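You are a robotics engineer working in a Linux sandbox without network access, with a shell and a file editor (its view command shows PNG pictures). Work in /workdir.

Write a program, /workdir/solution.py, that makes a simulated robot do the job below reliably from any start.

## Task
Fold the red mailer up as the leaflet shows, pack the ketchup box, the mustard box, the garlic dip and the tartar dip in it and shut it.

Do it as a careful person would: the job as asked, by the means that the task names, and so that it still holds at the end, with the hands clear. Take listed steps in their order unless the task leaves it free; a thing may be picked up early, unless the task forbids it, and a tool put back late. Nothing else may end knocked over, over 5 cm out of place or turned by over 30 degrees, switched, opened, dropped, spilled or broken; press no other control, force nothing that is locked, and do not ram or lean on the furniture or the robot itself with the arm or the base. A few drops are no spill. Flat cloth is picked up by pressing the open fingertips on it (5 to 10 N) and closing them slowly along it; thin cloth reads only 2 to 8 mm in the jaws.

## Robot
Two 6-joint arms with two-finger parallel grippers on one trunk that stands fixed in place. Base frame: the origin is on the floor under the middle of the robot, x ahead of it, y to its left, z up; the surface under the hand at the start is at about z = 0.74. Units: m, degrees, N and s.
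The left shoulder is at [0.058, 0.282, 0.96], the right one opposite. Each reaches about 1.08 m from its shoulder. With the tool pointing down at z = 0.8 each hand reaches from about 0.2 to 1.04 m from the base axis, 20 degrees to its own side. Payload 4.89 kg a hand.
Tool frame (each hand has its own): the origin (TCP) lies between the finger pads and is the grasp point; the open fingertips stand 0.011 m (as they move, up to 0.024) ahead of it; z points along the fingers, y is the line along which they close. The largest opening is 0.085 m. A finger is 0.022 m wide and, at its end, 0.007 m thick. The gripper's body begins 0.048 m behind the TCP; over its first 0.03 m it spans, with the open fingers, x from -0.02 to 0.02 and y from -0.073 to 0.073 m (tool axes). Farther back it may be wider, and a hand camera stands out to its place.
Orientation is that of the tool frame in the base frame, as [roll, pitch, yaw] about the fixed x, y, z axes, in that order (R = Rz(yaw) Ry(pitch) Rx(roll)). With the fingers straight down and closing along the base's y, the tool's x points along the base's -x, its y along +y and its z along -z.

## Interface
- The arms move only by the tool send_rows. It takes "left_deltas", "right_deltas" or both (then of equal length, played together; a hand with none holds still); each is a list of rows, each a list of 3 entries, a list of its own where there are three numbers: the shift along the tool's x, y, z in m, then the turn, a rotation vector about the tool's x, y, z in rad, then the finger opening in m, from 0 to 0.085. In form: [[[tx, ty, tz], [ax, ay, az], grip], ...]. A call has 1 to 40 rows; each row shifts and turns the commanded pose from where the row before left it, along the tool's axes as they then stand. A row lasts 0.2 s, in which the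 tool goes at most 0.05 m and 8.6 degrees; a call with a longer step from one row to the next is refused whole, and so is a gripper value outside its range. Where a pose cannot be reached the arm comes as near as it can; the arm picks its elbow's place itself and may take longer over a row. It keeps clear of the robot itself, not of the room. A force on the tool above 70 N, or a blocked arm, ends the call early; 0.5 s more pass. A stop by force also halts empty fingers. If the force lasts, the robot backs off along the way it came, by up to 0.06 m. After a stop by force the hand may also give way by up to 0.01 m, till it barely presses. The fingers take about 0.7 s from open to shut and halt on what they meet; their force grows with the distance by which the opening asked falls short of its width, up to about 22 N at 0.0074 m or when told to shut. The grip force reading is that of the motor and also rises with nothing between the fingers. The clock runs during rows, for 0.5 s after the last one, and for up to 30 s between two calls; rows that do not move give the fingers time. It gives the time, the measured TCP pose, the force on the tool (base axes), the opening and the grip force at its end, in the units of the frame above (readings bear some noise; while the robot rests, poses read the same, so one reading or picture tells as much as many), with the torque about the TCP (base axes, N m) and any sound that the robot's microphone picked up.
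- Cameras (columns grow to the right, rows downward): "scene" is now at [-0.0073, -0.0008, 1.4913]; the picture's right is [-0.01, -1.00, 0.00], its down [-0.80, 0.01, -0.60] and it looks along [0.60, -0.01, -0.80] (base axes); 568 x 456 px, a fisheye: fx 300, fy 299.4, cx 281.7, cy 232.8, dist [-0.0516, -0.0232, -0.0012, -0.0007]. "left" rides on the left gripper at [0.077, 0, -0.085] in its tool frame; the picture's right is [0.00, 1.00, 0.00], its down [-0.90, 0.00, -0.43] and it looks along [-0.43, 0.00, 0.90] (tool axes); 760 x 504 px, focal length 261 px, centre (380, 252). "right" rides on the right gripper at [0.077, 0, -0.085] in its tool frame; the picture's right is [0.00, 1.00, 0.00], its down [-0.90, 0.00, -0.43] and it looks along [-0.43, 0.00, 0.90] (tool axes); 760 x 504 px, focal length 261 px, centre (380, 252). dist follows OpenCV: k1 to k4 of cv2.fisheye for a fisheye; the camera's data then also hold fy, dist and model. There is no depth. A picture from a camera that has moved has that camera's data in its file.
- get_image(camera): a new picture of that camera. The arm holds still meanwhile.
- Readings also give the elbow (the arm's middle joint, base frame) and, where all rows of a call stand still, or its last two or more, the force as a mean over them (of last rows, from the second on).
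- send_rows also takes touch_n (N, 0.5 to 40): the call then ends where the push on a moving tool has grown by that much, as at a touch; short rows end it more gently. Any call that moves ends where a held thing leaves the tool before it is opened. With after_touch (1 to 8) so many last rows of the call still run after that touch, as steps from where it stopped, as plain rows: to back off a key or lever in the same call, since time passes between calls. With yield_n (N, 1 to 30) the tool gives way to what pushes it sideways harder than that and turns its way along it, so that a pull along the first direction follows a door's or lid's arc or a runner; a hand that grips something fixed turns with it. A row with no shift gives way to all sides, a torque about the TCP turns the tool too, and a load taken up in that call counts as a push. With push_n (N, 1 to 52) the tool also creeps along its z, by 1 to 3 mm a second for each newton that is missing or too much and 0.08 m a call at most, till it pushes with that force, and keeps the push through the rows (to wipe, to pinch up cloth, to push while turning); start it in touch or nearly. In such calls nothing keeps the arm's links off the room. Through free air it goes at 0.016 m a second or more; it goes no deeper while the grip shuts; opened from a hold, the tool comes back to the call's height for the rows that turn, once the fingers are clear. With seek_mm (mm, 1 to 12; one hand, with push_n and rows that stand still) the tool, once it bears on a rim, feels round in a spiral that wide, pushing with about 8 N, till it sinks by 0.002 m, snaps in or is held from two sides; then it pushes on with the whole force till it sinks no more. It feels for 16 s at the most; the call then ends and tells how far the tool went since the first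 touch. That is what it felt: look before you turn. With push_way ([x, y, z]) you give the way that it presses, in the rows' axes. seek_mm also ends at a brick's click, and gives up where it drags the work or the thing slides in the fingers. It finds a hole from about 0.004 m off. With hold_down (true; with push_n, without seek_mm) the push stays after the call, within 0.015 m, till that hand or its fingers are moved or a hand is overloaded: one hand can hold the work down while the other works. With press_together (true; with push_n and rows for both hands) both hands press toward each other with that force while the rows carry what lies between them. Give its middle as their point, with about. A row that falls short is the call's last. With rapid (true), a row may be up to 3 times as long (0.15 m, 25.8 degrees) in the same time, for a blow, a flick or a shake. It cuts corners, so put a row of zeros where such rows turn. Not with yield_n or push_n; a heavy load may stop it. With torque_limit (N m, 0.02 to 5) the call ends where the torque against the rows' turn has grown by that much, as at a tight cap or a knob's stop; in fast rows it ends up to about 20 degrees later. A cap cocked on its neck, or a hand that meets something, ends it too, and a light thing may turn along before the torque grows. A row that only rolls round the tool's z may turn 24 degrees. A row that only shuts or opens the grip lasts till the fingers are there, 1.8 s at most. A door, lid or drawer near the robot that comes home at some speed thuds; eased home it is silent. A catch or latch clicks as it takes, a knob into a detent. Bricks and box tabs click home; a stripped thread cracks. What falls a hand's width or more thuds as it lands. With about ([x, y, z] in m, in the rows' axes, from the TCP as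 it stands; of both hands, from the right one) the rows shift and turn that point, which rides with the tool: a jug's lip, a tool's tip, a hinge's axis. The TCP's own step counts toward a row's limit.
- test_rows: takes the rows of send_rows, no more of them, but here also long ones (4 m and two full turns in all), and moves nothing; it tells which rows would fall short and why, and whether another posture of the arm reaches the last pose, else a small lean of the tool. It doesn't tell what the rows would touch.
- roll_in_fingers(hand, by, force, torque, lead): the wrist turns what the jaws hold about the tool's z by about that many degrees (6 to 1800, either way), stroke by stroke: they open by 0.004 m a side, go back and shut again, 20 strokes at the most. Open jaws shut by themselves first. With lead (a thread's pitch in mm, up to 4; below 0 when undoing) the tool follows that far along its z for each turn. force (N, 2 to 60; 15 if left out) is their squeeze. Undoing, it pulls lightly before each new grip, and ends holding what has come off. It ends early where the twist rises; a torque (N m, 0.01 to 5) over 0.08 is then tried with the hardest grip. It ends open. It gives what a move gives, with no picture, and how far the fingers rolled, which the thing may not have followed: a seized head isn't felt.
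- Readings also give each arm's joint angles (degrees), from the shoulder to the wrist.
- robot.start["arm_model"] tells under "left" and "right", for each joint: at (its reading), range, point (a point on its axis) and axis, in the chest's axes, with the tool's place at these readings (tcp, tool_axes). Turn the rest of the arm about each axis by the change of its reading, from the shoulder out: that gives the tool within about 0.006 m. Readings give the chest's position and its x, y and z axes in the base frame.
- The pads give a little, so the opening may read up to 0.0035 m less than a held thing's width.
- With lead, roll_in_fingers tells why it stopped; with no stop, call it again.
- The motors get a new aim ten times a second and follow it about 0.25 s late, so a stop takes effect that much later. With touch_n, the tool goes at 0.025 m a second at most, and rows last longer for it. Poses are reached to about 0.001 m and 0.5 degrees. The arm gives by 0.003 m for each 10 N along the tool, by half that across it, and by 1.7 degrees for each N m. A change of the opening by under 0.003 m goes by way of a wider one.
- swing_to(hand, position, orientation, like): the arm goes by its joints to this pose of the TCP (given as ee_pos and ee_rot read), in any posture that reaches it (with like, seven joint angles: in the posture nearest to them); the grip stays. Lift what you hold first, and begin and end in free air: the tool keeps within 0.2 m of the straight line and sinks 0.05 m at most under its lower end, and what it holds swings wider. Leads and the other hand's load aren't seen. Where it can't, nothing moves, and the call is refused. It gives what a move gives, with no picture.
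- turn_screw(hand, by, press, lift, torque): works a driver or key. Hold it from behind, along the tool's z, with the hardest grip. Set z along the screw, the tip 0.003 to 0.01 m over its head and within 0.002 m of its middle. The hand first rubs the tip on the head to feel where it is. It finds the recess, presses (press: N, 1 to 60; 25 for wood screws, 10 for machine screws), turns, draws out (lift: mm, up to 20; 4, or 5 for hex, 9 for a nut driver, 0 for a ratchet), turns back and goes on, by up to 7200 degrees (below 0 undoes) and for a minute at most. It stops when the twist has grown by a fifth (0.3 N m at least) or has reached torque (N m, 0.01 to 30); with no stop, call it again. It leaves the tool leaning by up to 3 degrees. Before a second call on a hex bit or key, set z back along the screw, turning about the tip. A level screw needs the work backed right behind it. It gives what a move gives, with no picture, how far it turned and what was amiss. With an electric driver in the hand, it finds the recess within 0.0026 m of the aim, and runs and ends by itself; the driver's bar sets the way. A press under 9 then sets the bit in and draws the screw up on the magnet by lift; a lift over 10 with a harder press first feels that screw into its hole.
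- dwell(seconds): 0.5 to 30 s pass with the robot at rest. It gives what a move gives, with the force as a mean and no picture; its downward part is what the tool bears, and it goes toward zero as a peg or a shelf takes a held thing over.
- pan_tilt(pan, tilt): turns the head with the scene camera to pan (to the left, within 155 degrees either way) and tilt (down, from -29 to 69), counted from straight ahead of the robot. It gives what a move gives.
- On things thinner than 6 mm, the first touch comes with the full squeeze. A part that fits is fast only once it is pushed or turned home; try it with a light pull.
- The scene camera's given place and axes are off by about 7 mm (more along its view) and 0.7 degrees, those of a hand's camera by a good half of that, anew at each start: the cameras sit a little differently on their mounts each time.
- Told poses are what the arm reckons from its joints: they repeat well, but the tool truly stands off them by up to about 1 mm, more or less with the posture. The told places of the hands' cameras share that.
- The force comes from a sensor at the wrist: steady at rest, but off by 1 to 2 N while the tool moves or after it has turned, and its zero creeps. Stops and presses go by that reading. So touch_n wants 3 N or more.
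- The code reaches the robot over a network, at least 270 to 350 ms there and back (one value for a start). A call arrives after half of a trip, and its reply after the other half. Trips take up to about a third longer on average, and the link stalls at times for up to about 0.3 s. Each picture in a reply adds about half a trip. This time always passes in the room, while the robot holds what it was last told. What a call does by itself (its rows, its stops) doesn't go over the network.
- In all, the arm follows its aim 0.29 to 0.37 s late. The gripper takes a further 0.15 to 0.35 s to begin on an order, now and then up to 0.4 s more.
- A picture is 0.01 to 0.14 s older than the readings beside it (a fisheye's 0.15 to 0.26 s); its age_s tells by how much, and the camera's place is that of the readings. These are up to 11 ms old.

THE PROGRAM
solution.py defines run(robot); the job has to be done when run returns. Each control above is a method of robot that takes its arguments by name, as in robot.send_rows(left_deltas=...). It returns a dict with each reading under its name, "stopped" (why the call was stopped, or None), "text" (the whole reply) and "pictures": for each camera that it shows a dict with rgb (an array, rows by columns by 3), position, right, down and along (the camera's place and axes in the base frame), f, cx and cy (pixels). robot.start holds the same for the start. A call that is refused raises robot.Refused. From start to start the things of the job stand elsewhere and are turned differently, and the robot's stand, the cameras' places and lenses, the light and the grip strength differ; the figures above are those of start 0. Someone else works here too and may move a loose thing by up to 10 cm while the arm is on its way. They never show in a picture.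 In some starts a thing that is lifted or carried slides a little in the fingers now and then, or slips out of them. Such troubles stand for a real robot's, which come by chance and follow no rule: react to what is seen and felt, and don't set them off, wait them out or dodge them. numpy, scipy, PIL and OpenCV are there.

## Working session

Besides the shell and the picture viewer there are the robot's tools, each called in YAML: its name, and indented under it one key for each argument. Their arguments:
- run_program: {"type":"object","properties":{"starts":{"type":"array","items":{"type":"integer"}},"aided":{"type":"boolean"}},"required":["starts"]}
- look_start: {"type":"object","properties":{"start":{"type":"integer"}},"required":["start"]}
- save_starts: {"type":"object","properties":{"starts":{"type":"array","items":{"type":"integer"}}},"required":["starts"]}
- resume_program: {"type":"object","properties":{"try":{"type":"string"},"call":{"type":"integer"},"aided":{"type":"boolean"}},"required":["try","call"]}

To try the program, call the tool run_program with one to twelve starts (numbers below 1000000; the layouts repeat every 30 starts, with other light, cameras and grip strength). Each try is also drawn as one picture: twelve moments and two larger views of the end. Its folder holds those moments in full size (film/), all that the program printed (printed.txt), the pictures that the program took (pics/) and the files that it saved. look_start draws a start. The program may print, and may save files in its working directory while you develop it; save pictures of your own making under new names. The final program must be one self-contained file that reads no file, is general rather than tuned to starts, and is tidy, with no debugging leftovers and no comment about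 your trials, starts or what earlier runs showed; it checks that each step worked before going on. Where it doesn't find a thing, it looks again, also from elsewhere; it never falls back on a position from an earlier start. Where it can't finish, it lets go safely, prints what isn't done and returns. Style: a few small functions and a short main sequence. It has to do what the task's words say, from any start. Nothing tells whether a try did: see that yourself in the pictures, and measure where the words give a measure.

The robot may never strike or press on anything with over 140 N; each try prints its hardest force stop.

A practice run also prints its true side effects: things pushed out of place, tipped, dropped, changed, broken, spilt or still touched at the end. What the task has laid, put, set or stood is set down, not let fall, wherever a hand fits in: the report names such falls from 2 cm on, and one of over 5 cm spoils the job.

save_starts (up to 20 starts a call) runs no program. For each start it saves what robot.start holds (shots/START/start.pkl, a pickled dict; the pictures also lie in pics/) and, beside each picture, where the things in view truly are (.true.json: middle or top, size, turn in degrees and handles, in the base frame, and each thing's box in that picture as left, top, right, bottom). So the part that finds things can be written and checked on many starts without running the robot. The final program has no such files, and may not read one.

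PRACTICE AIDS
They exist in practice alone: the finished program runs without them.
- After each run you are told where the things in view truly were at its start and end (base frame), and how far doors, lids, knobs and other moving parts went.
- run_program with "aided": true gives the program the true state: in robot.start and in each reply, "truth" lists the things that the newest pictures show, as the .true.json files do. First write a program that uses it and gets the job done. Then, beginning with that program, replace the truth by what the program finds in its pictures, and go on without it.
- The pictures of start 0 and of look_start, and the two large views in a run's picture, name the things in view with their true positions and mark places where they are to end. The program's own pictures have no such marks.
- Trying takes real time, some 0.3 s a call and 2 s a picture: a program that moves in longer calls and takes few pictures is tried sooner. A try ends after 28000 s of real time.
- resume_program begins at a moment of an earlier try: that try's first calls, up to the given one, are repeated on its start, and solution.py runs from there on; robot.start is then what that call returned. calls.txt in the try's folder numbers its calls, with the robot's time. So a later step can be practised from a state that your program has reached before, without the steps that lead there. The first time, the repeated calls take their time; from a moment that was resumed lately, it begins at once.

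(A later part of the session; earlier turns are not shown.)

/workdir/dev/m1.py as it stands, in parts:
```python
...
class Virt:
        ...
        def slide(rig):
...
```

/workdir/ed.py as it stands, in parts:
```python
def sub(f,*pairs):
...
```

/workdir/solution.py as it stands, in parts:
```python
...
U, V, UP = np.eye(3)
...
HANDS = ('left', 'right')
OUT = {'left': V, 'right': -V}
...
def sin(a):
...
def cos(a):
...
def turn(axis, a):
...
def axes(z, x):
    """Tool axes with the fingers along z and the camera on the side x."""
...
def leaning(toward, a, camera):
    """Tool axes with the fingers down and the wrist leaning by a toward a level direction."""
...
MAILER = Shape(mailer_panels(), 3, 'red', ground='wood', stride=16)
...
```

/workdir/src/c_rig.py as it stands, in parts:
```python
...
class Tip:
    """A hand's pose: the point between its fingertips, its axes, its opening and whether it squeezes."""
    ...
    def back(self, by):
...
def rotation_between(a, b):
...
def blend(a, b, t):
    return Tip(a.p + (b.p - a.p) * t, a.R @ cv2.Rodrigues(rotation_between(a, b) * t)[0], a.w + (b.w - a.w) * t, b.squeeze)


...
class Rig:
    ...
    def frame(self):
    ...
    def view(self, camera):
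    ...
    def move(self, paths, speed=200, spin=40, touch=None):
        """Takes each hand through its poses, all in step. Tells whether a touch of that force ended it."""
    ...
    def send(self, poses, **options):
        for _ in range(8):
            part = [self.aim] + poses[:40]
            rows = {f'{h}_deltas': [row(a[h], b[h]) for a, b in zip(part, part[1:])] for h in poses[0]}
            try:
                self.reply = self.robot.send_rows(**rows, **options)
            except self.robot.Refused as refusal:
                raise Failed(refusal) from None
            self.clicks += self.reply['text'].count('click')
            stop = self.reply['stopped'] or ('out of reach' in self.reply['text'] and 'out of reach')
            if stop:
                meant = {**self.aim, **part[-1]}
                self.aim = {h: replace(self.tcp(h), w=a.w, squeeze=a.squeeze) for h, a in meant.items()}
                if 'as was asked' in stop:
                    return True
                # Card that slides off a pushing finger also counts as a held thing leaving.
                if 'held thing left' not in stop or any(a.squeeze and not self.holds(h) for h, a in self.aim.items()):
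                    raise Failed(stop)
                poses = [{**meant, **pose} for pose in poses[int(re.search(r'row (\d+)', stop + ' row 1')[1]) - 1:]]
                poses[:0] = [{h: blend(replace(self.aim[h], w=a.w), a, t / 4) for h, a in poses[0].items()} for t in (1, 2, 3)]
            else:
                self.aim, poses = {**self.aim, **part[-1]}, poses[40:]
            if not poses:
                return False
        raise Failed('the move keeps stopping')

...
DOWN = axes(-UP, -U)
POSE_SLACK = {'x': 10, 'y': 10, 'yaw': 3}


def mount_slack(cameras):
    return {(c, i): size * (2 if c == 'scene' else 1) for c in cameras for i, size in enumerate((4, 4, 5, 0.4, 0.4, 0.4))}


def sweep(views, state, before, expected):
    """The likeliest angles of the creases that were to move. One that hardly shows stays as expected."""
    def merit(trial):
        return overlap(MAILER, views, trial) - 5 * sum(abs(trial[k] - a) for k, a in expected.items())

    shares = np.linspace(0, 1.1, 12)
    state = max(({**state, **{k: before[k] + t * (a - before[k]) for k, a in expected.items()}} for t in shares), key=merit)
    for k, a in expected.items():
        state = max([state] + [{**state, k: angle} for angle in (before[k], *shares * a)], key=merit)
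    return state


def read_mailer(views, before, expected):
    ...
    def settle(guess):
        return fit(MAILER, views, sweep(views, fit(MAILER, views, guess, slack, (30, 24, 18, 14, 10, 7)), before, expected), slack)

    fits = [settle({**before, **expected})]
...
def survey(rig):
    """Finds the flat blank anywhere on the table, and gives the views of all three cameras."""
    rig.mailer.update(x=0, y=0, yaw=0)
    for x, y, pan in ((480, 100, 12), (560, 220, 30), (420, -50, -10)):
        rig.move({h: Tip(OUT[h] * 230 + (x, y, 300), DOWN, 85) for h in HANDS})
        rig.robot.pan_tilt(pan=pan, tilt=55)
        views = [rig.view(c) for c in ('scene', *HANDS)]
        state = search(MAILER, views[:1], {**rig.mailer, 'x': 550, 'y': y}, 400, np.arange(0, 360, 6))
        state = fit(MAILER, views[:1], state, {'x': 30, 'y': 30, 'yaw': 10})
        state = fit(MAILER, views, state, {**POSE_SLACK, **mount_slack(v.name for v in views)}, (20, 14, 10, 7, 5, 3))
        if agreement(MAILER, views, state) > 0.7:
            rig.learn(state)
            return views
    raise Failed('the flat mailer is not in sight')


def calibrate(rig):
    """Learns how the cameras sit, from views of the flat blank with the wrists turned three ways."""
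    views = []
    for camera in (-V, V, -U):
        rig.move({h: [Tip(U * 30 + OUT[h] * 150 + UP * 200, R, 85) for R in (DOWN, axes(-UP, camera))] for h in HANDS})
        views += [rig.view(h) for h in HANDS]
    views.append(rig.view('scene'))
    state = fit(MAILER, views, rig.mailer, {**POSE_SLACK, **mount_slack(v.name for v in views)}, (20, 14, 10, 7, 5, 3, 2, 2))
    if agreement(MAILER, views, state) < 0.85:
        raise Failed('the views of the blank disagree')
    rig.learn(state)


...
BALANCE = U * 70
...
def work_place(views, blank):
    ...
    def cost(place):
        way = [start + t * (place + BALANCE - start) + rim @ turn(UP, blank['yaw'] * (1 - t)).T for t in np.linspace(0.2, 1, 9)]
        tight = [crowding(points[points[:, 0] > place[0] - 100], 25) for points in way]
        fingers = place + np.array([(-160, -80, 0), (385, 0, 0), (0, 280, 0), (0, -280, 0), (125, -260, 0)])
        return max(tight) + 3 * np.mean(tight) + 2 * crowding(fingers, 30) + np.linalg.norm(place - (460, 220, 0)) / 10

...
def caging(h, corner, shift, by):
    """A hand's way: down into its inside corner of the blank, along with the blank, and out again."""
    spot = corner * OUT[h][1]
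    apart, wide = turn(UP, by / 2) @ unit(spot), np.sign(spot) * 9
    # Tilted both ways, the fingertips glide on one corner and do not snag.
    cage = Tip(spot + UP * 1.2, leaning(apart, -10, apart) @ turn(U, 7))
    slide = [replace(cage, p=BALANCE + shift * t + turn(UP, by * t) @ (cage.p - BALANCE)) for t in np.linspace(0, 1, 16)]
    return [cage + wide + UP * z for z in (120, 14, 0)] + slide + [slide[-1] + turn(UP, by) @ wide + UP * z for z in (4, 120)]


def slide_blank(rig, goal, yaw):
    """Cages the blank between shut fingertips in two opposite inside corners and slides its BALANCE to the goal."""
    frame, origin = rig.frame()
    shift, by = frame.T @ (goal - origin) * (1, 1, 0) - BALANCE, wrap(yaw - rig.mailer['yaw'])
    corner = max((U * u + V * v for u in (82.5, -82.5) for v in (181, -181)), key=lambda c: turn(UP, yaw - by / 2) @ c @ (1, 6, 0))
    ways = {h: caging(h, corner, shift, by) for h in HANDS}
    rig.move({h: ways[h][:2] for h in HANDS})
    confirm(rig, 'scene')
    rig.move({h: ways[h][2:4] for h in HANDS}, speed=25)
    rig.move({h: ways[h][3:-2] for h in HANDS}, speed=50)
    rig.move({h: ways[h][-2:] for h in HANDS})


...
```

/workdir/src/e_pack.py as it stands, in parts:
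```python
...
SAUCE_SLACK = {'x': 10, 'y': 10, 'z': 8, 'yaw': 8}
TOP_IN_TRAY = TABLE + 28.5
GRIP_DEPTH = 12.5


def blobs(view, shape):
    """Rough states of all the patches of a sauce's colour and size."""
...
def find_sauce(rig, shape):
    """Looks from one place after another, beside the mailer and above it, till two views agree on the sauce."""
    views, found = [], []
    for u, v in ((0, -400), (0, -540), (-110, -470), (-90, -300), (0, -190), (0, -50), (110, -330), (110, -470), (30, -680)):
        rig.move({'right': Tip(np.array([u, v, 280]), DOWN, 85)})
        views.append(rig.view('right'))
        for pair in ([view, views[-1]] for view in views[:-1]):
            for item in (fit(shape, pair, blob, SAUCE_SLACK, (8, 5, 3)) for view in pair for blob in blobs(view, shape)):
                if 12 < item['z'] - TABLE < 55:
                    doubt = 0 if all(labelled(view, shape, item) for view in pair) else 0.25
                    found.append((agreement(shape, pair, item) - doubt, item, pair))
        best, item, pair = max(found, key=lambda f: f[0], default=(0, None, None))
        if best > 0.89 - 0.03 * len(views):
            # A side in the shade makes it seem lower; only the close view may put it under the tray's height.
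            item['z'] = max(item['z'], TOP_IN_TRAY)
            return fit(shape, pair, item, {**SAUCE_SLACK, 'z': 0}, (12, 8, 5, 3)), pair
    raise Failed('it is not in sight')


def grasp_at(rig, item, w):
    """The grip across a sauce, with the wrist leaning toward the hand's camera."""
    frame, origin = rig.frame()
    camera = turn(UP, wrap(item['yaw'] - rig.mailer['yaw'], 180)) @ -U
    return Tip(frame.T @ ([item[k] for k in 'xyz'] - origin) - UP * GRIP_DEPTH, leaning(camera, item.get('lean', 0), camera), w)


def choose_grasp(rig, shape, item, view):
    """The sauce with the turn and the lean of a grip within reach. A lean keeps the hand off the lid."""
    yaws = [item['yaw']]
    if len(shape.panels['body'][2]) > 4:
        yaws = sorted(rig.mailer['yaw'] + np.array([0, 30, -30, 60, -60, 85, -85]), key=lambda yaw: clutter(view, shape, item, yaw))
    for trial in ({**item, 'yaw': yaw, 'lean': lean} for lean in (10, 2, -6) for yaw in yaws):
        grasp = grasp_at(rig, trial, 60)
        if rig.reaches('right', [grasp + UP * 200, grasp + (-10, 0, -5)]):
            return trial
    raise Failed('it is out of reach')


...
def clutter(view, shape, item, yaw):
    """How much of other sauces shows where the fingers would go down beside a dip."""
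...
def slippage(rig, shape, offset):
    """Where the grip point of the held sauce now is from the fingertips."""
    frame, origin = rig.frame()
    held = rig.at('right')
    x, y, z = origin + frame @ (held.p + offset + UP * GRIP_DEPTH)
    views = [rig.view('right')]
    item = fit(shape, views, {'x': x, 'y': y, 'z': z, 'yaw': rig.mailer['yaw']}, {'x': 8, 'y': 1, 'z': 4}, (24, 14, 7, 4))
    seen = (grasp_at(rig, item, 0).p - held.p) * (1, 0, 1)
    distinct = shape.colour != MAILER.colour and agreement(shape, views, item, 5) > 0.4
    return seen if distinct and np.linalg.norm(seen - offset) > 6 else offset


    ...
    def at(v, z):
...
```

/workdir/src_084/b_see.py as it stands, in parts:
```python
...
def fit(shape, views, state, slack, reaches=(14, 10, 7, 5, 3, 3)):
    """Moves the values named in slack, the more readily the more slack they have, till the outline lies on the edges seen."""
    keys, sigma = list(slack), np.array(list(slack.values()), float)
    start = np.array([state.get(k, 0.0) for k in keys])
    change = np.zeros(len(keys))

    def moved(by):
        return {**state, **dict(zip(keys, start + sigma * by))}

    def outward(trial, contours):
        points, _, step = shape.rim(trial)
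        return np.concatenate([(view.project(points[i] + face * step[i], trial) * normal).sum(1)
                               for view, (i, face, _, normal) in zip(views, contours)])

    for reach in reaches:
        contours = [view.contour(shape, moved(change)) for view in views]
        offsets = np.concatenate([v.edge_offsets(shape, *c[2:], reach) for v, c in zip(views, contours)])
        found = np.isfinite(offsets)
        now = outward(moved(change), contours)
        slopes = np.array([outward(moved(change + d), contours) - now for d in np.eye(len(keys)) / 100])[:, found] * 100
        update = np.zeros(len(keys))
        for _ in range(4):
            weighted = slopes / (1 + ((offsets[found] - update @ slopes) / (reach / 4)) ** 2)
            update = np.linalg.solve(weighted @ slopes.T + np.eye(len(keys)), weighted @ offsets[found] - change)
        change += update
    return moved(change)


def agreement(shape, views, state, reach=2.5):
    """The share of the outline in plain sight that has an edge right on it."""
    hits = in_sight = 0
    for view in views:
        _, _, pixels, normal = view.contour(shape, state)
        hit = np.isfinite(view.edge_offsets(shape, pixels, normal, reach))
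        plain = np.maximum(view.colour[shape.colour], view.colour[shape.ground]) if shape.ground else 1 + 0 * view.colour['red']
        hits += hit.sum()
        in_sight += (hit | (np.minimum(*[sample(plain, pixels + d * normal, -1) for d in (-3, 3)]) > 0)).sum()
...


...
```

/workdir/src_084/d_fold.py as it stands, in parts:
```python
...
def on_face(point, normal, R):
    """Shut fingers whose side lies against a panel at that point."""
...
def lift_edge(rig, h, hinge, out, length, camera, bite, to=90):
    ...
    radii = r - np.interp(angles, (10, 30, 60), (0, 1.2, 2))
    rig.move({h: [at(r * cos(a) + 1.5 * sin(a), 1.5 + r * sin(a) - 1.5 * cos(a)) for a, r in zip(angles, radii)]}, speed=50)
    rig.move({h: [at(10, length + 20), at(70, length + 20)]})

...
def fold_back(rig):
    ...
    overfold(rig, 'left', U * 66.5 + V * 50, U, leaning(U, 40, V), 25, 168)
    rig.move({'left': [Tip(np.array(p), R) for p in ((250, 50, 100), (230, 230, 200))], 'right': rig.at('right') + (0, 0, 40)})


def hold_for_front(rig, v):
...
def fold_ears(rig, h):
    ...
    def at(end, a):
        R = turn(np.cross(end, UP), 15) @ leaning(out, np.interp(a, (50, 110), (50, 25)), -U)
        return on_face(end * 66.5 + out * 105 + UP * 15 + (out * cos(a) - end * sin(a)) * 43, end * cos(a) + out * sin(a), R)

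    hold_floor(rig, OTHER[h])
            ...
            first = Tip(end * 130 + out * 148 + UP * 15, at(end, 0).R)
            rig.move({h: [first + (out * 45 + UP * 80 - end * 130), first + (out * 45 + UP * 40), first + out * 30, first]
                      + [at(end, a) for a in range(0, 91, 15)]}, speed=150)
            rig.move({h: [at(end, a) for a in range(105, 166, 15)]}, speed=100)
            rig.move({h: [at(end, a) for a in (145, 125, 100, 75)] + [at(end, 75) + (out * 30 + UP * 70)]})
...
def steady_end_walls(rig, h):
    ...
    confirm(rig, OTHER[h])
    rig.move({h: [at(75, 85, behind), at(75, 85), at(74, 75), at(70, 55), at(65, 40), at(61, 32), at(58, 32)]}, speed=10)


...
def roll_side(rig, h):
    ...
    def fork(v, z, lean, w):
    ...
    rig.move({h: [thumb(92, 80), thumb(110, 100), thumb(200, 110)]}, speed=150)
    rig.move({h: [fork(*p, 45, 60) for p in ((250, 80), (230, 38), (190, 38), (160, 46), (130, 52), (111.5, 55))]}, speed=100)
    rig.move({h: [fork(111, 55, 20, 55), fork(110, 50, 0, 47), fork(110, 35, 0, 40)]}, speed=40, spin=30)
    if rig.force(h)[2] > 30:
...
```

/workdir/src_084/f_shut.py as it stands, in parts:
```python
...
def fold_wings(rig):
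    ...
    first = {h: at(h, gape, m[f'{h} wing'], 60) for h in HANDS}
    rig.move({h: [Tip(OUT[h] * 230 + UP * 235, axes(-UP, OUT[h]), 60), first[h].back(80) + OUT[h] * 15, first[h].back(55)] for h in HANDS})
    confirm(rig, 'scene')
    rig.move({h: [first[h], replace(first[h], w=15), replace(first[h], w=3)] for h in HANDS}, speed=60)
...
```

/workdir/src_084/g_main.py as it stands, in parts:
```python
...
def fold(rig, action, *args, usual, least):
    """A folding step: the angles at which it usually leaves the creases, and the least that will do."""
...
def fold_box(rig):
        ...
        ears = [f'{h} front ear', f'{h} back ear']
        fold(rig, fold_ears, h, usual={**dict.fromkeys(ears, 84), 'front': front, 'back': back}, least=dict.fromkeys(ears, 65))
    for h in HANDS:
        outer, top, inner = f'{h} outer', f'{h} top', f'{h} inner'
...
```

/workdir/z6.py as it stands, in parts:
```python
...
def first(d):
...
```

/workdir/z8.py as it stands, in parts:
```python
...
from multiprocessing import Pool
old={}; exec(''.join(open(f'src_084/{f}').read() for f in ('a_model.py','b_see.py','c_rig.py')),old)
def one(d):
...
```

```bash
cd /workdir && cp -r src src_085 && PYTHONPATH=. python3 - <<'E'
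from ed import sub
sub('b_see.py','''    """Moves the values named in slack, the more readily the more slack they have, till the outline lies on the edges seen."""''',
 '''    """Moves the values named in slack, each as readily as its slack allows, till the outline lies on the edges seen."""''')
sub('b_see.py',"""        plain = np.maximum(view.colour[shape.colour], view.colour[shape.ground]) if shape.ground else 1 + 0 * view.colour['red']
""","""        own = view.colour[shape.colour]
        plain = np.maximum(own, view.colour[shape.ground]) if shape.ground else np.ones_like(own)
""")
sub('c_rig.py',"""    return Tip(a.p + (b.p - a.p) * t, a.R @ cv2.Rodrigues(rotation_between(a, b) * t)[0], a.w + (b.w - a.w) * t, b.squeeze)
""","""    R = a.R @ cv2.Rodrigues(rotation_between(a, b) * t)[0]
    return Tip(a.p + (b.p - a.p) * t, R, a.w + (b.w - a.w) * t, b.squeeze)
""")
sub('c_rig.py',"""                poses[:0] = [{h: blend(replace(self.aim[h], w=a.w), a, t / 4) for h, a in poses[0].items()} for t in (1, 2, 3)]
""","""                poses[:0] = [{h: blend(replace(self.aim[h], w=a.w), a, t / 4) for h, a in poses[0].items()}
                             for t in (1, 2, 3)]
""")
sub('c_rig.py',"""def mount_slack(cameras):
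    return {(c, i): size * (2 if c == 'scene' else 1) for c in cameras for i, size in enumerate((4, 4, 5, 0.4, 0.4, 0.4))}


""","")
sub('c_rig.py',"""POSE_SLACK = {'x': 10, 'y': 10, 'yaw': 3}
""","""POSE_SLACK = {'x': 10, 'y': 10, 'yaw': 3}
MOUNT_SLACK = {(camera, i): size * (2 if camera == 'scene' else 1)
               for camera in ('scene', *HANDS) for i, size in enumerate((4, 4, 5, 0.4, 0.4, 0.4))}
""")
sub('c_rig.py',"""{**POSE_SLACK, **mount_slack(v.name for v in views)}, (20, 14, 10, 7, 5, 3))""","""{**POSE_SLACK, **MOUNT_SLACK}, (20, 14, 10, 7, 5, 3))""")
sub('c_rig.py',"""{**POSE_SLACK, **mount_slack(v.name for v in views)}, (20, 14, 10, 7, 5, 3, 2, 2))""","""{**POSE_SLACK, **MOUNT_SLACK}, (20, 14, 10, 7, 5, 3, 2, 2))""")
sub('c_rig.py',"""    state = max(({**state, **{k: before[k] + t * (a - before[k]) for k, a in expected.items()}} for t in shares), key=merit)
""","""    part_way = [{**state, **{k: before[k] + t * (a - before[k]) for k, a in expected.items()}} for t in shares]
    state = max(part_way, key=merit)
""")
sub('c_rig.py',"""        return fit(MAILER, views, sweep(views, fit(MAILER, views, guess, slack, (30, 24, 18, 14, 10, 7)), before, expected), slack)
""","""        rough = fit(MAILER, views, guess, slack, (30, 24, 18, 14, 10, 7))
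        return fit(MAILER, views, sweep(views, rough, before, expected), slack)
""")
sub('c_rig.py',"""        way = [start + t * (place + BALANCE - start) + rim @ turn(UP, blank['yaw'] * (1 - t)).T for t in np.linspace(0.2, 1, 9)]
""","""        way = [start + t * (place + BALANCE - start) + rim @ turn(UP, blank['yaw'] * (1 - t)).T
               for t in np.linspace(0.2, 1, 9)]
""")
sub('c_rig.py',"""    slide = [replace(cage, p=BALANCE + shift * t + turn(UP, by * t) @ (cage.p - BALANCE)) for t in np.linspace(0, 1, 16)]
    return [cage + wide + UP * z for z in (120, 14, 0)] + slide + [slide[-1] + turn(UP, by) @ wide + UP * z for z in (4, 120)]
""","""    down = [cage + wide + UP * z for z in (120, 14, 0)]
    along = [Tip(BALANCE + shift * t + turn(UP, by * t) @ (cage.p - BALANCE), cage.R) for t in np.linspace(0, 1, 16)]
    return down + along + [along[-1] + turn(UP, by) @ wide + UP * z for z in (4, 120)]
""")
sub('c_rig.py',"""    corner = max((U * u + V * v for u in (82.5, -82.5) for v in (181, -181)), key=lambda c: turn(UP, yaw - by / 2) @ c @ (1, 6, 0))
""","""    corners = [U * u + V * v for u in (82.5, -82.5) for v in (181, -181)]
    corner = max(corners, key=lambda c: turn(UP, yaw - by / 2) @ c @ (1, 6, 0))
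""")
sub('d_fold.py',"""    rig.move({h: [at(r * cos(a) + 1.5 * sin(a), 1.5 + r * sin(a) - 1.5 * cos(a)) for a, r in zip(angles, radii)]}, speed=50)
""","""    arc = [at(r * cos(a) + 1.5 * sin(a), 1.5 + r * sin(a) - 1.5 * cos(a)) for a, r in zip(angles, radii)]
    rig.move({h: arc}, speed=50)
""")
sub('d_fold.py',"""    rig.move({'left': [Tip(np.array(p), R) for p in ((250, 50, 100), (230, 230, 200))], 'right': rig.at('right') + (0, 0, 40)})
""","""    rig.move({'left': [Tip(np.array(p), R) for p in ((250, 50, 100), (230, 230, 200))],
              'right': rig.at('right') + UP * 40})
""")
sub('d_fold.py',"""        return on_face(end * 66.5 + out * 105 + UP * 15 + (out * cos(a) - end * sin(a)) * 43, end * cos(a) + out * sin(a), R)
""","""        point = end * 66.5 + out * 105 + UP * 15 + (out * cos(a) - end * sin(a)) * 43
        return on_face(point, end * cos(a) + out * sin(a), R)
""")
sub('d_fold.py',"""            rig.move({h: [first + (out * 45 + UP * 80 - end * 130), first + (out * 45 + UP * 40), first + out * 30, first]
                      + [at(end, a) for a in range(0, 91, 15)]}, speed=150)
""","""            way_in = [first + (out * 45 + UP * 80 - end * 130), first + (out * 45 + UP * 40), first + out * 30, first]
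            rig.move({h: way_in + [at(end, a) for a in range(0, 91, 15)]}, speed=150)
""")
sub('d_fold.py',"""    rig.move({h: [at(75, 85, behind), at(75, 85), at(74, 75), at(70, 55), at(65, 40), at(61, 32), at(58, 32)]}, speed=10)
""","""    closing = [at(75, 85), at(74, 75), at(70, 55), at(65, 40), at(61, 32), at(58, 32)]
    rig.move({h: [at(75, 85, behind), *closing]}, speed=10)
""")
sub('d_fold.py',"""    rig.move({h: [fork(*p, 45, 60) for p in ((250, 80), (230, 38), (190, 38), (160, 46), (130, 52), (111.5, 55))]}, speed=100)
""","""    scoop = (250, 80), (230, 38), (190, 38), (160, 46), (130, 52), (111.5, 55)
    rig.move({h: [fork(v, z, 45, 60) for v, z in scoop]}, speed=100)
""")
sub('e_pack.py',"""GRIP_DEPTH = 12.5
""","""GRIP_DEPTH = 12.5
LOOKOUTS = (0, -400), (0, -540), (-110, -470), (-90, -300), (0, -190), (0, -50), (110, -330), (110, -470), (30, -680)
""")
sub('e_pack.py',"""    for u, v in ((0, -400), (0, -540), (-110, -470), (-90, -300), (0, -190), (0, -50), (110, -330), (110, -470), (30, -680)):
""","""    for u, v in LOOKOUTS:
""")
sub('e_pack.py',"""            for item in (fit(shape, pair, blob, SAUCE_SLACK, (8, 5, 3)) for view in pair for blob in blobs(view, shape)):
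""","""            for blob in (blob for view in pair for blob in blobs(view, shape)):
                item = fit(shape, pair, blob, SAUCE_SLACK, (8, 5, 3))
""")
sub('e_pack.py',"""    return Tip(frame.T @ ([item[k] for k in 'xyz'] - origin) - UP * GRIP_DEPTH, leaning(camera, item.get('lean', 0), camera), w)
""","""    top = frame.T @ ([item[k] for k in 'xyz'] - origin)
    return Tip(top - UP * GRIP_DEPTH, leaning(camera, item.get('lean', 0), camera), w)
""")
sub('e_pack.py',"""        yaws = sorted(rig.mailer['yaw'] + np.array([0, 30, -30, 60, -60, 85, -85]), key=lambda yaw: clutter(view, shape, item, yaw))
""","""        yaws = [rig.mailer['yaw'] + a for a in (0, 30, -30, 60, -60, 85, -85)]
        yaws.sort(key=lambda yaw: clutter(view, shape, item, yaw))
""")
sub('e_pack.py',"""    item = fit(shape, views, {'x': x, 'y': y, 'z': z, 'yaw': rig.mailer['yaw']}, {'x': 8, 'y': 1, 'z': 4}, (24, 14, 7, 4))
""","""    item = {'x': x, 'y': y, 'z': z, 'yaw': rig.mailer['yaw']}
    item = fit(shape, views, item, {'x': 8, 'y': 1, 'z': 4}, (24, 14, 7, 4))
""")
sub('f_shut.py',"""    rig.move({h: [Tip(OUT[h] * 230 + UP * 235, axes(-UP, OUT[h]), 60), first[h].back(80) + OUT[h] * 15, first[h].back(55)] for h in HANDS})
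""","""    above = {h: Tip(OUT[h] * 230 + UP * 235, axes(-UP, OUT[h]), 60) for h in HANDS}
    rig.move({h: [above[h], first[h].back(80) + OUT[h] * 15, first[h].back(55)] for h in HANDS})
""")
sub('g_main.py',"""        fold(rig, fold_ears, h, usual={**dict.fromkeys(ears, 84), 'front': front, 'back': back}, least=dict.fromkeys(ears, 65))
""","""        usual = {**dict.fromkeys(ears, 84), 'front': front, 'back': back}
        fold(rig, fold_ears, h, usual=usual, least=dict.fromkeys(ears, 65))
""")
E
awk 'length>120{print FILENAME": "FNR": "length": "$0}' src/*.py; grep -n mount_slack -r src dev/*.py *.py | grep -v solution; cat dev/t1.py; ./mk.sh; python3 -m pyflakes solution.py 2>&1 | head; wc solution.py
```

```text
TRIES=3
07:26:59
python3.13: No module named pyflakes
 1142  7182 52433 solution.py
```

run_program:
  starts: [90,91,92,93,94,95,96,97,98,99,100,101]
  aided: false

```text
start 90: the program ran to its end; ended at 788 s after 362 calls; force stops 0; side effects: none; picture: runs/086_start90/film.png
truly, at the start (base frame, m): red mailer middle [0.433, 0.233, 0.741], turned -67.0 degrees; ketchup box middle [0.551, -0.333, 0.758], turned -118.0 degrees; red mailer inside top [0.436, 0.235, 0.743], turned -67.0 degrees; mustard box middle [0.481, -0.285, 0.758], turned -118.0 degrees; garlic dip middle [0.616, -0.214, 0.758], turned 152.0 degrees; tartar dip middle [0.541, -0.176, 0.758], turned 152.0 degrees; sampler tray middle [0.546, -0.257, 0.748], turned 152.0 degrees; red mailer back wall middle [0.525, 0.273, 0.741], turned to -0.0 degrees (shut 90.0, open 0.0); red mailer right back ear middle [0.578, 0.149, 0.741], turned to 0.0 degrees (shut 90.0, open 0.0); red mailer right outer wall middle [0.49, 0.102, 0.741], turned to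 0.0 degrees (shut 90.0, open 0.0); red mailer right wall top middle [0.505, 0.067, 0.741], turned to 0.0 degrees (shut 90.0, open 0.0); red mailer right lid wing middle [0.667, 0.2, 0.741], turned to 0.0 degrees (shut 90.0, open 0.0); red mailer lid middle [0.616, 0.313, 0.741], turned to 0.0 degrees (shut 90.0, open 0.0); red mailer right inner wall middle [0.52, 0.033, 0.741], turned to 0.0 degrees (shut 90.0, open 0.0); red mailer front wall middle [0.34, 0.193, 0.741], turned to 0.0 degrees (shut 90.0, open 0.0); red mailer right front ear middle [0.395, 0.069, 0.741], turned to -0.0 degrees (shut 90.0, open 0.0)
truly, at the end (base frame, m): red mailer middle [0.611, 0.233, 0.741], turned -91.0 degrees; red mailer left wall top middle [0.613, 0.338, 0.811], turned to 86.3 degrees (shut 90.0, open 0.0); red mailer right wall top middle [0.608, 0.127, 0.811], turned to 86.9 degrees (shut 90.0, open 0.0); red mailer left front ear middle [0.575, 0.339, 0.777], turned to 89.6 degrees (shut 90.0, open 0.0); red mailer right front ear middle [0.569, 0.128, 0.777], turned to 89.6 degrees (shut 90.0, open 0.0); red mailer left lid wing middle [0.62, 0.33, 0.783], turned to 89.1 degrees (shut 90.0, open 0.0); red mailer right lid wing middle [0.615, 0.135, 0.783], turned to 89.1 degrees (shut 90.0, open 0.0); red mailer left outer wall middle [0.613, 0.341, 0.776], turned to 89.6 degrees (shut 90.0, open 0.0); red mailer right outer wall middle [0.608, 0.124, 0.776], turned to 89.6 degrees (shut 90.0, open 0.0); red mailer left inner wall middle [0.613, 0.334, 0.777], turned to 93.1 degrees (shut 90.0, open 0.0); red mailer right inner wall middle [0.608, 0.131, 0.777], turned to 92.5 degrees (shut 90.0, open 0.0); red mailer lid middle [0.619, 0.232, 0.809], turned to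 96.2 degrees (shut 90.0, open 0.0); red mailer tuck flap middle [0.55, 0.234, 0.777], turned to 82.6 degrees (shut 90.0, open 0.0); red mailer front wall middle [0.542, 0.234, 0.776], turned to 86.4 degrees (shut 90.0, open 0.0); red mailer back wall middle [0.68, 0.231, 0.776], turned to 84.7 degrees (shut 90.0, open 0.0); mailer leaflet middle [0.818, -0.097, 0.873], turned -88.0 degrees
truly, parts that move: red mailer back wall turns from 90 (shut) to 0 (open) degrees: -0 at the start, -0 to 149 on the way, 84.7 at the end; red mailer right back ear turns from 90 (shut) to 0 (open) degrees: 0 at the start, -30.9 to 157.5 on the way, 89.6 at the end; red mailer right outer wall turns from 90 (shut) to 0 (open) degrees: 0 at the start, -0.1 to 91.2 on the way, 89.6 at the end; red mailer right wall top turns from 90 (shut) to 0 (open) degrees: 0 at the start, -2.6 to 88.3 on the way, 86.9 at the end; red mailer right lid wing turns from 90 (shut) to 0 (open) degrees: 0 at the start, 0 to 92 on the way, 89.1 at the end; red mailer lid turns from 90 (shut) to 0 (open) degrees: 0 at the start, -37.9 to 96.2 on the way, 96.2 at the end; red mailer right inner wall turns from 90 (shut) to 0 (open) degrees: 0 at the start, -0.1 to 110.6 on the way, 92.5 at the end; red mailer front wall turns from 90 (shut) to 0 (open) degrees: 0 at the start, 0 to 161.1 on the way, 86.4 at the end
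The mailer is folded, packed and shut.

start 91: the program ran to its end; ended at 787 s after 372 calls; force stops 1, the hardest at 70 N; side effects: none; picture: runs/086_start91/film.png
truly, at the start (base frame, m): red mailer middle [0.41, 0.349, 0.741], turned -108.0 degrees; ketchup box middle [0.442, -0.162, 0.758], turned -165.0 degrees; red mailer inside top [0.414, 0.348, 0.743], turned -108.0 degrees; mustard box middle [0.43, -0.077, 0.758], turned -165.0 degrees; garlic dip middle [0.573, -0.13, 0.758], turned 105.0 degrees; tartar dip middle [0.552, -0.049, 0.758], turned 105.0 degrees; mailer leaflet middle [0.775, -0.1, 0.873], turned -88.0 degrees; red mailer left back ear middle [0.546, 0.448, 0.741], turned to 0.0 degrees (shut 90.0, open 0.0); sampler tray middle [0.495, -0.107, 0.748], turned 105.0 degrees; red mailer left lid wing middle [0.64, 0.406, 0.741], turned to 0.0 degrees (shut 90.0, open 0.0); red mailer back wall middle [0.507, 0.319, 0.741], turned to -0.0 degrees (shut 90.0, open 0.0); red mailer left outer wall middle [0.454, 0.486, 0.741], turned to 0.0 degrees (shut 90.0, open 0.0); red mailer left wall top middle [0.465, 0.522, 0.741], turned to 0.0 degrees (shut 90.0, open 0.0); red mailer lid middle [0.601, 0.289, 0.741], turned to 0.0 degrees (shut 90.0, open 0.0); red mailer left inner wall middle [0.476, 0.557, 0.741], turned to 0.0 degrees (shut 90.0, open 0.0); red mailer left front ear middle [0.356, 0.508, 0.741], turned to -0.0 degrees (shut 90.0, open 0.0)
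truly, at the end (base frame, m): red mailer middle [0.614, 0.309, 0.741], turned -93.0 degrees; red mailer right wall top middle [0.609, 0.204, 0.811], turned to 87.5 degrees (shut 90.0, open 0.0); red mailer left wall top middle [0.62, 0.414, 0.811], turned to 88.1 degrees (shut 90.0, open 0.0); red mailer right front ear middle [0.57, 0.206, 0.777], turned to 89.5 degrees (shut 90.0, open 0.0); red mailer left front ear middle [0.581, 0.416, 0.777], turned to 89.5 degrees (shut 90.0, open 0.0); red mailer right lid wing middle [0.616, 0.211, 0.784], turned to 89.1 degrees (shut 90.0, open 0.0); red mailer left lid wing middle [0.626, 0.406, 0.784], turned to 89.1 degrees (shut 90.0, open 0.0); red mailer right outer wall middle [0.609, 0.201, 0.776], turned to 89.6 degrees (shut 90.0, open 0.0); red mailer left outer wall middle [0.62, 0.417, 0.776], turned to 89.6 degrees (shut 90.0, open 0.0); red mailer right inner wall middle [0.609, 0.208, 0.777], turned to 91.9 degrees (shut 90.0, open 0.0); red mailer left inner wall middle [0.619, 0.41, 0.777], turned to 91.3 degrees (shut 90.0, open 0.0); red mailer lid middle [0.622, 0.309, 0.81], turned to 95.8 degrees (shut 90.0, open 0.0); red mailer tuck flap middle [0.554, 0.312, 0.778], turned to 82.9 degrees (shut 90.0, open 0.0); red mailer front wall middle [0.545, 0.313, 0.776], turned to 85.6 degrees (shut 90.0, open 0.0); red mailer back wall middle [0.684, 0.305, 0.776], turned to 84.6 degrees (shut 90.0, open 0.0); sampler tray middle [0.495, -0.107, 0.748], turned 105.0 degrees
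truly, parts that move: red mailer left back ear turns from 90 (shut) to 0 (open) degrees: 0 at the start, -30.4 to 162.4 on the way, 89.6 at the end; red mailer left lid wing turns from 90 (shut) to 0 (open) degrees: 0 at the start, -0.1 to 92 on the way, 89.1 at the end; red mailer back wall turns from 90 (shut) to 0 (open) degrees: -0 at the start, -0 to 148.9 on the way, 84.6 at the end; red mailer left outer wall turns from 90 (shut) to 0 (open) degrees: 0 at the start, -0.1 to 90 on the way, 89.6 at the end; red mailer left wall top turns from 90 (shut) to 0 (open) degrees: 0 at the start, -2.6 to 93.9 on the way, 88.1 at the end; red mailer lid turns from 90 (shut) to 0 (open) degrees: 0 at the start, -37.1 to 95.8 on the way, 95.8 at the end; red mailer left inner wall turns from 90 (shut) to 0 (open) degrees: 0 at the start, 0 to 110.1 on the way, 91.3 at the end; red mailer left front ear turns from 90 (shut) to 0 (open) degrees: -0 at the start, -76.8 to 159 on the way, 89.5 at the end
The mailer is folded, packed and shut.

start 92: the program ran to its end; ended at 754 s after 366 calls; force stops 0; side effects: none; picture: runs/086_start92/film.png
truly, at the start (base frame, m): red mailer middle [0.381, 0.187, 0.741], turned -90.0 degrees; ketchup box middle [0.466, -0.179, 0.758], turned 32.0 degrees; red mailer inside top [0.385, 0.187, 0.743], turned -90.0 degrees; mustard box middle [0.502, -0.257, 0.758], turned 32.0 degrees; garlic dip middle [0.35, -0.249, 0.758], turned -58.0 degrees; tartar dip middle [0.394, -0.32, 0.758], turned -58.0 degrees; red mailer lid middle [0.582, 0.186, 0.741], turned to 0.0 degrees (shut 90.0, open 0.0); red mailer back wall middle [0.482, 0.186, 0.741], turned to -0.0 degrees (shut 90.0, open 0.0); red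 mailer right lid wing middle [0.582, 0.063, 0.741], turned to 0.0 degrees (shut 90.0, open 0.0); red mailer right back ear middle [0.481, 0.051, 0.741], turned to 0.0 degrees (shut 90.0, open 0.0); red mailer tuck flap middle [0.677, 0.186, 0.741], turned to -0.0 degrees (shut 90.0, open 0.0); red mailer left lid wing middle [0.583, 0.309, 0.741], turned to 0.0 degrees (shut 90.0, open 0.0); mailer leaflet middle [0.718, -0.28, 0.873], turned -87.0 degrees; red mailer right outer wall middle [0.381, 0.044, 0.741], turned to 0.0 degrees (shut 90.0, open 0.0); red mailer left back ear middle [0.481, 0.321, 0.741], turned to 0.0 degrees (shut 90.0, open 0.0); red mailer right wall top middle [0.381, 0.006, 0.741], turned to 0.0 degrees (shut 90.0, open 0.0)
truly, at the end (base frame, m): red mailer middle [0.604, 0.222, 0.741], turned -91.0 degrees; red mailer left wall top middle [0.607, 0.327, 0.811], turned to 87.9 degrees (shut 90.0, open 0.0); red mailer right wall top middle [0.602, 0.117, 0.811], turned to 85.9 degrees (shut 90.0, open 0.0); red mailer left front ear middle [0.567, 0.328, 0.777], turned to 89.5 degrees (shut 90.0, open 0.0); red mailer right front ear middle [0.562, 0.118, 0.777], turned to 89.5 degrees (shut 90.0, open 0.0); red mailer left lid wing middle [0.614, 0.319, 0.783], turned to 89.1 degrees (shut 90.0, open 0.0); red mailer left outer wall middle [0.607, 0.33, 0.776], turned to 89.6 degrees (shut 90.0, open 0.0); red mailer right outer wall middle [0.602, 0.113, 0.776], turned to 89.6 degrees (shut 90.0, open 0.0); red mailer right lid wing middle [0.609, 0.124, 0.783], turned to 89.1 degrees (shut 90.0, open 0.0); red mailer right inner wall middle [0.602, 0.12, 0.777], turned to 93.5 degrees (shut 90.0, open 0.0); red mailer left inner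 wall middle [0.607, 0.323, 0.777], turned to 91.5 degrees (shut 90.0, open 0.0); red mailer lid middle [0.612, 0.222, 0.809], turned to 96.3 degrees (shut 90.0, open 0.0); red mailer tuck flap middle [0.544, 0.223, 0.777], turned to 82.4 degrees (shut 90.0, open 0.0); red mailer front wall middle [0.535, 0.224, 0.776], turned to 84.8 degrees (shut 90.0, open 0.0); red mailer back wall middle [0.674, 0.22, 0.776], turned to 84.7 degrees (shut 90.0, open 0.0); sampler tray middle [0.431, -0.248, 0.748], turned -58.0 degrees
truly, parts that move: red mailer lid turns from 90 (shut) to 0 (open) degrees: 0 at the start, -37.9 to 96.3 on the way, 96.3 at the end; red mailer back wall turns from 90 (shut) to 0 (open) degrees: -0 at the start, -0 to 149.8 on the way, 84.7 at the end; red mailer right lid wing turns from 90 (shut) to 0 (open) degrees: 0 at the start, 0 to 92.5 on the way, 89.1 at the end; red mailer right back ear turns from 90 (shut) to 0 (open) degrees: 0 at the start, -33.5 to 154.2 on the way, 89.5 at the end; red mailer tuck flap turns from 90 (shut) to 0 (open) degrees: -0 at the start, -0 to 99.8 on the way, 82.4 at the end; red mailer left lid wing turns from 90 (shut) to 0 (open) degrees: 0 at the start, 0 to 90.6 on the way, 89.1 at the end; red mailer right outer wall turns from 90 (shut) to 0 (open) degrees: 0 at the start, -0.1 to 91.5 on the way, 89.6 at the end; red mailer left back ear turns from 90 (shut) to 0 (open) degrees: 0 at the start, -33.5 to 158.7 on the way, 89.6 at the end
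The mailer is folded, packed and shut.

start 93: the program ran to its end; ended at 773 s after 366 calls; force stops 0; side effects: none; picture: runs/086_start93/film.png
truly, at the start (base frame, m): red mailer middle [0.518, 0.064, 0.741], turned -40.0 degrees; ketchup box middle [0.488, -0.286, 0.758], turned 152.0 degrees; red mailer inside top [0.521, 0.068, 0.743], turned -40.0 degrees; mustard box middle [0.536, -0.215, 0.758], turned 152.0 degrees; garlic dip middle [0.606, -0.35, 0.758], turned 62.0 degrees; tartar dip middle [0.645, -0.276, 0.758], turned 62.0 degrees; red mailer back wall middle [0.583, 0.142, 0.741], turned to -0.0 degrees (shut 90.0, open 0.0); teal t-shirt middle [0.511, -0.619, 0.784], its own corners (two of the hem, then the upper outer ends) [[0.523, -0.688, 0.741], [0.519, -0.478, 0.749], [0.572, -0.565, 0.741], [0.562, -0.604, 0.741]], the middle of its top edge [0.584, -0.549, 0.741], 14% lying open; sampler tray middle [0.564, -0.281, 0.748], turned 62.0 degrees; red mailer left back ear middle [0.478, 0.227, 0.741], turned to 0.0 degrees (shut 90.0, open 0.0); red mailer lid middle [0.646, 0.219, 0.741], turned to 0.0 degrees (shut 90.0, open 0.0); red mailer left outer wall middle [0.408, 0.156, 0.741], turned to 0.0 degrees (shut 90.0, open 0.0); red mailer right back ear middle [0.686, 0.055, 0.741], turned to 0.0 degrees (shut 90.0, open 0.0); red mailer front wall middle [0.454, -0.013, 0.741], turned to 0.0 degrees (shut 90.0, open 0.0); red mailer right outer wall middle [0.628, -0.027, 0.741], turned to 0.0 degrees (shut 90.0, open 0.0); red mailer left wall top middle [0.379, 0.18, 0.741], turned to 0.0 degrees (shut 90.0, open 0.0)
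truly, at the end (base frame, m): red mailer middle [0.61, 0.222, 0.741], turned -92.0 degrees; ketchup box middle [0.607, 0.156, 0.753], turned 177.0 degrees; red mailer right wall top middle [0.606, 0.117, 0.811], turned to 87.9 degrees (shut 90.0, open 0.0); red mailer left wall top middle [0.613, 0.327, 0.811], turned to 83.4 degrees (shut 90.0, open 0.0); red mailer right front ear middle [0.567, 0.118, 0.777], turned to 89.6 degrees (shut 90.0, open 0.0); red mailer left front ear middle [0.574, 0.328, 0.777], turned to 89.6 degrees (shut 90.0, open 0.0); red mailer right lid wing middle [0.614, 0.125, 0.784], turned to 89.1 degrees (shut 90.0, open 0.0); red mailer right outer wall middle [0.606, 0.114, 0.776], turned to 89.6 degrees (shut 90.0, open 0.0); red mailer left lid wing middle [0.62, 0.319, 0.784], turned to 89.1 degrees (shut 90.0, open 0.0); red mailer left outer wall middle [0.613, 0.331, 0.776], turned to 89.6 degrees (shut 90.0, open 0.0); red mailer right inner wall middle [0.606, 0.121, 0.777], turned to 91.5 degrees (shut 90.0, open 0.0); red mailer left inner wall middle [0.613, 0.324, 0.777], turned to 96.0 degrees (shut 90.0, open 0.0); red mailer lid middle [0.618, 0.222, 0.81], turned to 95.7 degrees (shut 90.0, open 0.0); red mailer tuck flap middle [0.549, 0.224, 0.778], turned to 83.0 degrees (shut 90.0, open 0.0); red mailer front wall middle [0.541, 0.224, 0.776], turned to 85.7 degrees (shut 90.0, open 0.0); red mailer back wall middle [0.679, 0.22, 0.776], turned to 84.7 degrees (shut 90.0, open 0.0)
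truly, parts that move: red mailer back wall turns from 90 (shut) to 0 (open) degrees: -0 at the start, -0 to 149.6 on the way, 84.7 at the end; red mailer left back ear turns from 90 (shut) to 0 (open) degrees: 0 at the start, -33.1 to 160.2 on the way, 89.6 at the end; red mailer lid turns from 90 (shut) to 0 (open) degrees: 0 at the start, -36.8 to 95.7 on the way, 95.7 at the end; red mailer left outer wall turns from 90 (shut) to 0 (open) degrees: 0 at the start, -0.1 to 90.3 on the way, 89.6 at the end; red mailer right back ear turns from 90 (shut) to 0 (open) degrees: 0 at the start, -26.4 to 154 on the way, 89.6 at the end; red mailer front wall turns from 90 (shut) to 0 (open) degrees: 0 at the start, 0 to 160.9 on the way, 85.7 at the end; red mailer right outer wall turns from 90 (shut) to 0 (open) degrees: 0 at the start, -0.1 to 91.5 on the way, 89.6 at the end; red mailer left wall top turns from 90 (shut) to 0 (open) degrees: 0 at the start, -2.6 to 85.5 on the way, 83.4 at the end
The mailer is folded, packed and shut.

start 94: the program ran to its end; ended at 646 s after 326 calls; force stops 0; side effects: none; picture: runs/086_start94/film.png
truly, at the start (base frame, m): red mailer middle [0.42, 0.186, 0.741], turned -114.0 degrees; ketchup box middle [0.316, -0.241, 0.758], turned 121.0 degrees; red mailer inside top [0.424, 0.184, 0.743], turned -114.0 degrees; mustard box middle [0.394, -0.205, 0.758], turned 121.0 degrees; garlic dip middle [0.385, -0.357, 0.758], turned 31.0 degrees; tartar dip middle [0.456, -0.313, 0.758], turned 31.0 degrees; red mailer lid middle [0.604, 0.105, 0.741], turned to 0.0 degrees (shut 90.0, open 0.0); red mailer back wall middle [0.513, 0.145, 0.741], turned to -0.0 degrees (shut 90.0, open 0.0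); red mailer right lid wing middle [0.555, -0.008, 0.741], turned to 0.0 degrees (shut 90.0, open 0.0); red mailer right back ear middle [0.457, 0.022, 0.741], turned to 0.0 degrees (shut 90.0, open 0.0); red mailer tuck flap middle [0.692, 0.066, 0.741], turned to -0.0 degrees (shut 90.0, open 0.0); red mailer left lid wing middle [0.654, 0.217, 0.741], turned to 0.0 degrees (shut 90.0, open 0.0); red mailer left back ear middle [0.566, 0.269, 0.741], turned to 0.0 degrees (shut 90.0, open 0.0); mailer leaflet middle [0.764, -0.241, 0.873], turned -91.0 degrees; red mailer right outer wall middle [0.363, 0.055, 0.741], turned to 0.0 degrees (shut 90.0, open 0.0); red mailer right wall top middle [0.348, 0.02, 0.741], turned to 0.0 degrees (shut 90.0, open 0.0)
truly, at the end (base frame, m): red mailer middle [0.463, 0.224, 0.741], turned -89.0 degrees; ketchup box middle [0.465, 0.086, 0.75], turned -179.0 degrees; red mailer inside top [0.467, 0.224, 0.743], turned -89.0 degrees; mustard box middle [0.394, -0.205, 0.758], turned 121.0 degrees; garlic dip middle [0.385, -0.357, 0.758], turned 31.0 degrees; tartar dip middle [0.456, -0.313, 0.758], turned 31.0 degrees; red mailer right wall top middle [0.465, 0.119, 0.811], turned to 85.9 degrees (shut 90.0, open 0.0); red mailer left wall top middle [0.462, 0.329, 0.811], turned to 85.2 degrees (shut 90.0, open 0.0); red mailer right lid wing middle [0.565, 0.102, 0.871], turned to 0.1 degrees (shut 90.0, open 0.0); red mailer left lid wing middle [0.562, 0.348, 0.87], turned to 0.1 degrees (shut 90.0, open 0.0); red mailer right front ear middle [0.426, 0.118, 0.777], turned to 89.5 degrees (shut 90.0, open 0.0); red mailer left front ear middle [0.423, 0.328, 0.777], turned to 89.5 degrees (shut 90.0, open 0.0);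 red mailer right outer wall middle [0.465, 0.115, 0.776], turned to 89.6 degrees (shut 90.0, open 0.0); red mailer left outer wall middle [0.462, 0.332, 0.776], turned to 89.6 degrees (shut 90.0, open 0.0); red mailer right inner wall middle [0.465, 0.122, 0.777], turned to 93.5 degrees (shut 90.0, open 0.0); red mailer left inner wall middle [0.462, 0.325, 0.777], turned to 94.2 degrees (shut 90.0, open 0.0)
truly, parts that move: red mailer lid turns from 90 (shut) to 0 (open) degrees: 0 at the start, -38.1 to 44.6 on the way, -18.5 at the end; red mailer back wall turns from 90 (shut) to 0 (open) degrees: -0 at the start, -0 to 149.1 on the way, 84.5 at the end; red mailer right lid wing turns from 90 (shut) to 0 (open) degrees: 0 at the start, 0 to 0.2 on the way, 0.1 at the end; red mailer right back ear turns from 90 (shut) to 0 (open) degrees: 0 at the start, -25.2 to 156.6 on the way, 89.5 at the end; red mailer tuck flap turns from 90 (shut) to 0 (open) degrees: -0 at the start, -0 to 94.6 on the way, 37.3 at the end; red mailer left lid wing turns from 90 (shut) to 0 (open) degrees: 0 at the start, 0 to 0.1 on the way, 0.1 at the end; red mailer left back ear turns from 90 (shut) to 0 (open) degrees: 0 at the start, -31 to 160.4 on the way, 89.5 at the end; red mailer right outer wall turns from 90 (shut) to 0 (open) degrees: 0 at the start, -0.1 to 91.5 on the way, 89.6 at the end
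Not done: packing the sauces, shutting the mailer (pack ketchup box: it is not in sight).

start 95: the program ran to its end; ended at 782 s after 371 calls; force stops 0; side effects: none; picture: runs/086_start95/film.png
truly, at the start (base frame, m): red mailer middle [0.429, 0.349, 0.741], turned -113.0 degrees; ketchup box middle [0.447, -0.158, 0.758], turned -54.0 degrees; red mailer inside top [0.433, 0.348, 0.743], turned -113.0 degrees; mustard box middle [0.372, -0.2, 0.758], turned -54.0 degrees; garlic dip middle [0.37, -0.048, 0.758], turned -144.0 degrees; tartar dip middle [0.302, -0.096, 0.758], turned -144.0 degrees; mailer leaflet middle [0.68, -0.111, 0.873], turned -95.0 degrees; red mailer left back ear middle [0.574, 0.434, 0.741], turned to 0.0 degrees (shut 90.0, open 0.0); red mailer left lid wing middle [0.663, 0.383, 0.741], turned to 0.0 degrees (shut 90.0, open 0.0); red mailer left wall top middle [0.5, 0.515, 0.741], turned to 0.0 degrees (shut 90.0, open 0.0); red mailer left inner wall middle [0.515, 0.55, 0.741], turned to 0.0 degrees (shut 90.0, open 0.0); red mailer left outer wall middle [0.485, 0.481, 0.741], turned to 0.0 degrees (shut 90.0, open 0.0); sampler tray middle [0.376, -0.129, 0.748], turned -144.0 degrees; red mailer lid middle [0.614, 0.27, 0.741], turned to 0.0 degrees (shut 90.0, open 0.0); red mailer back wall middle [0.522, 0.309, 0.741], turned to -0.0 degrees (shut 90.0, open 0.0); red mailer tuck flap middle [0.702, 0.233, 0.741], turned to -0.0 degrees (shut 90.0, open 0.0)
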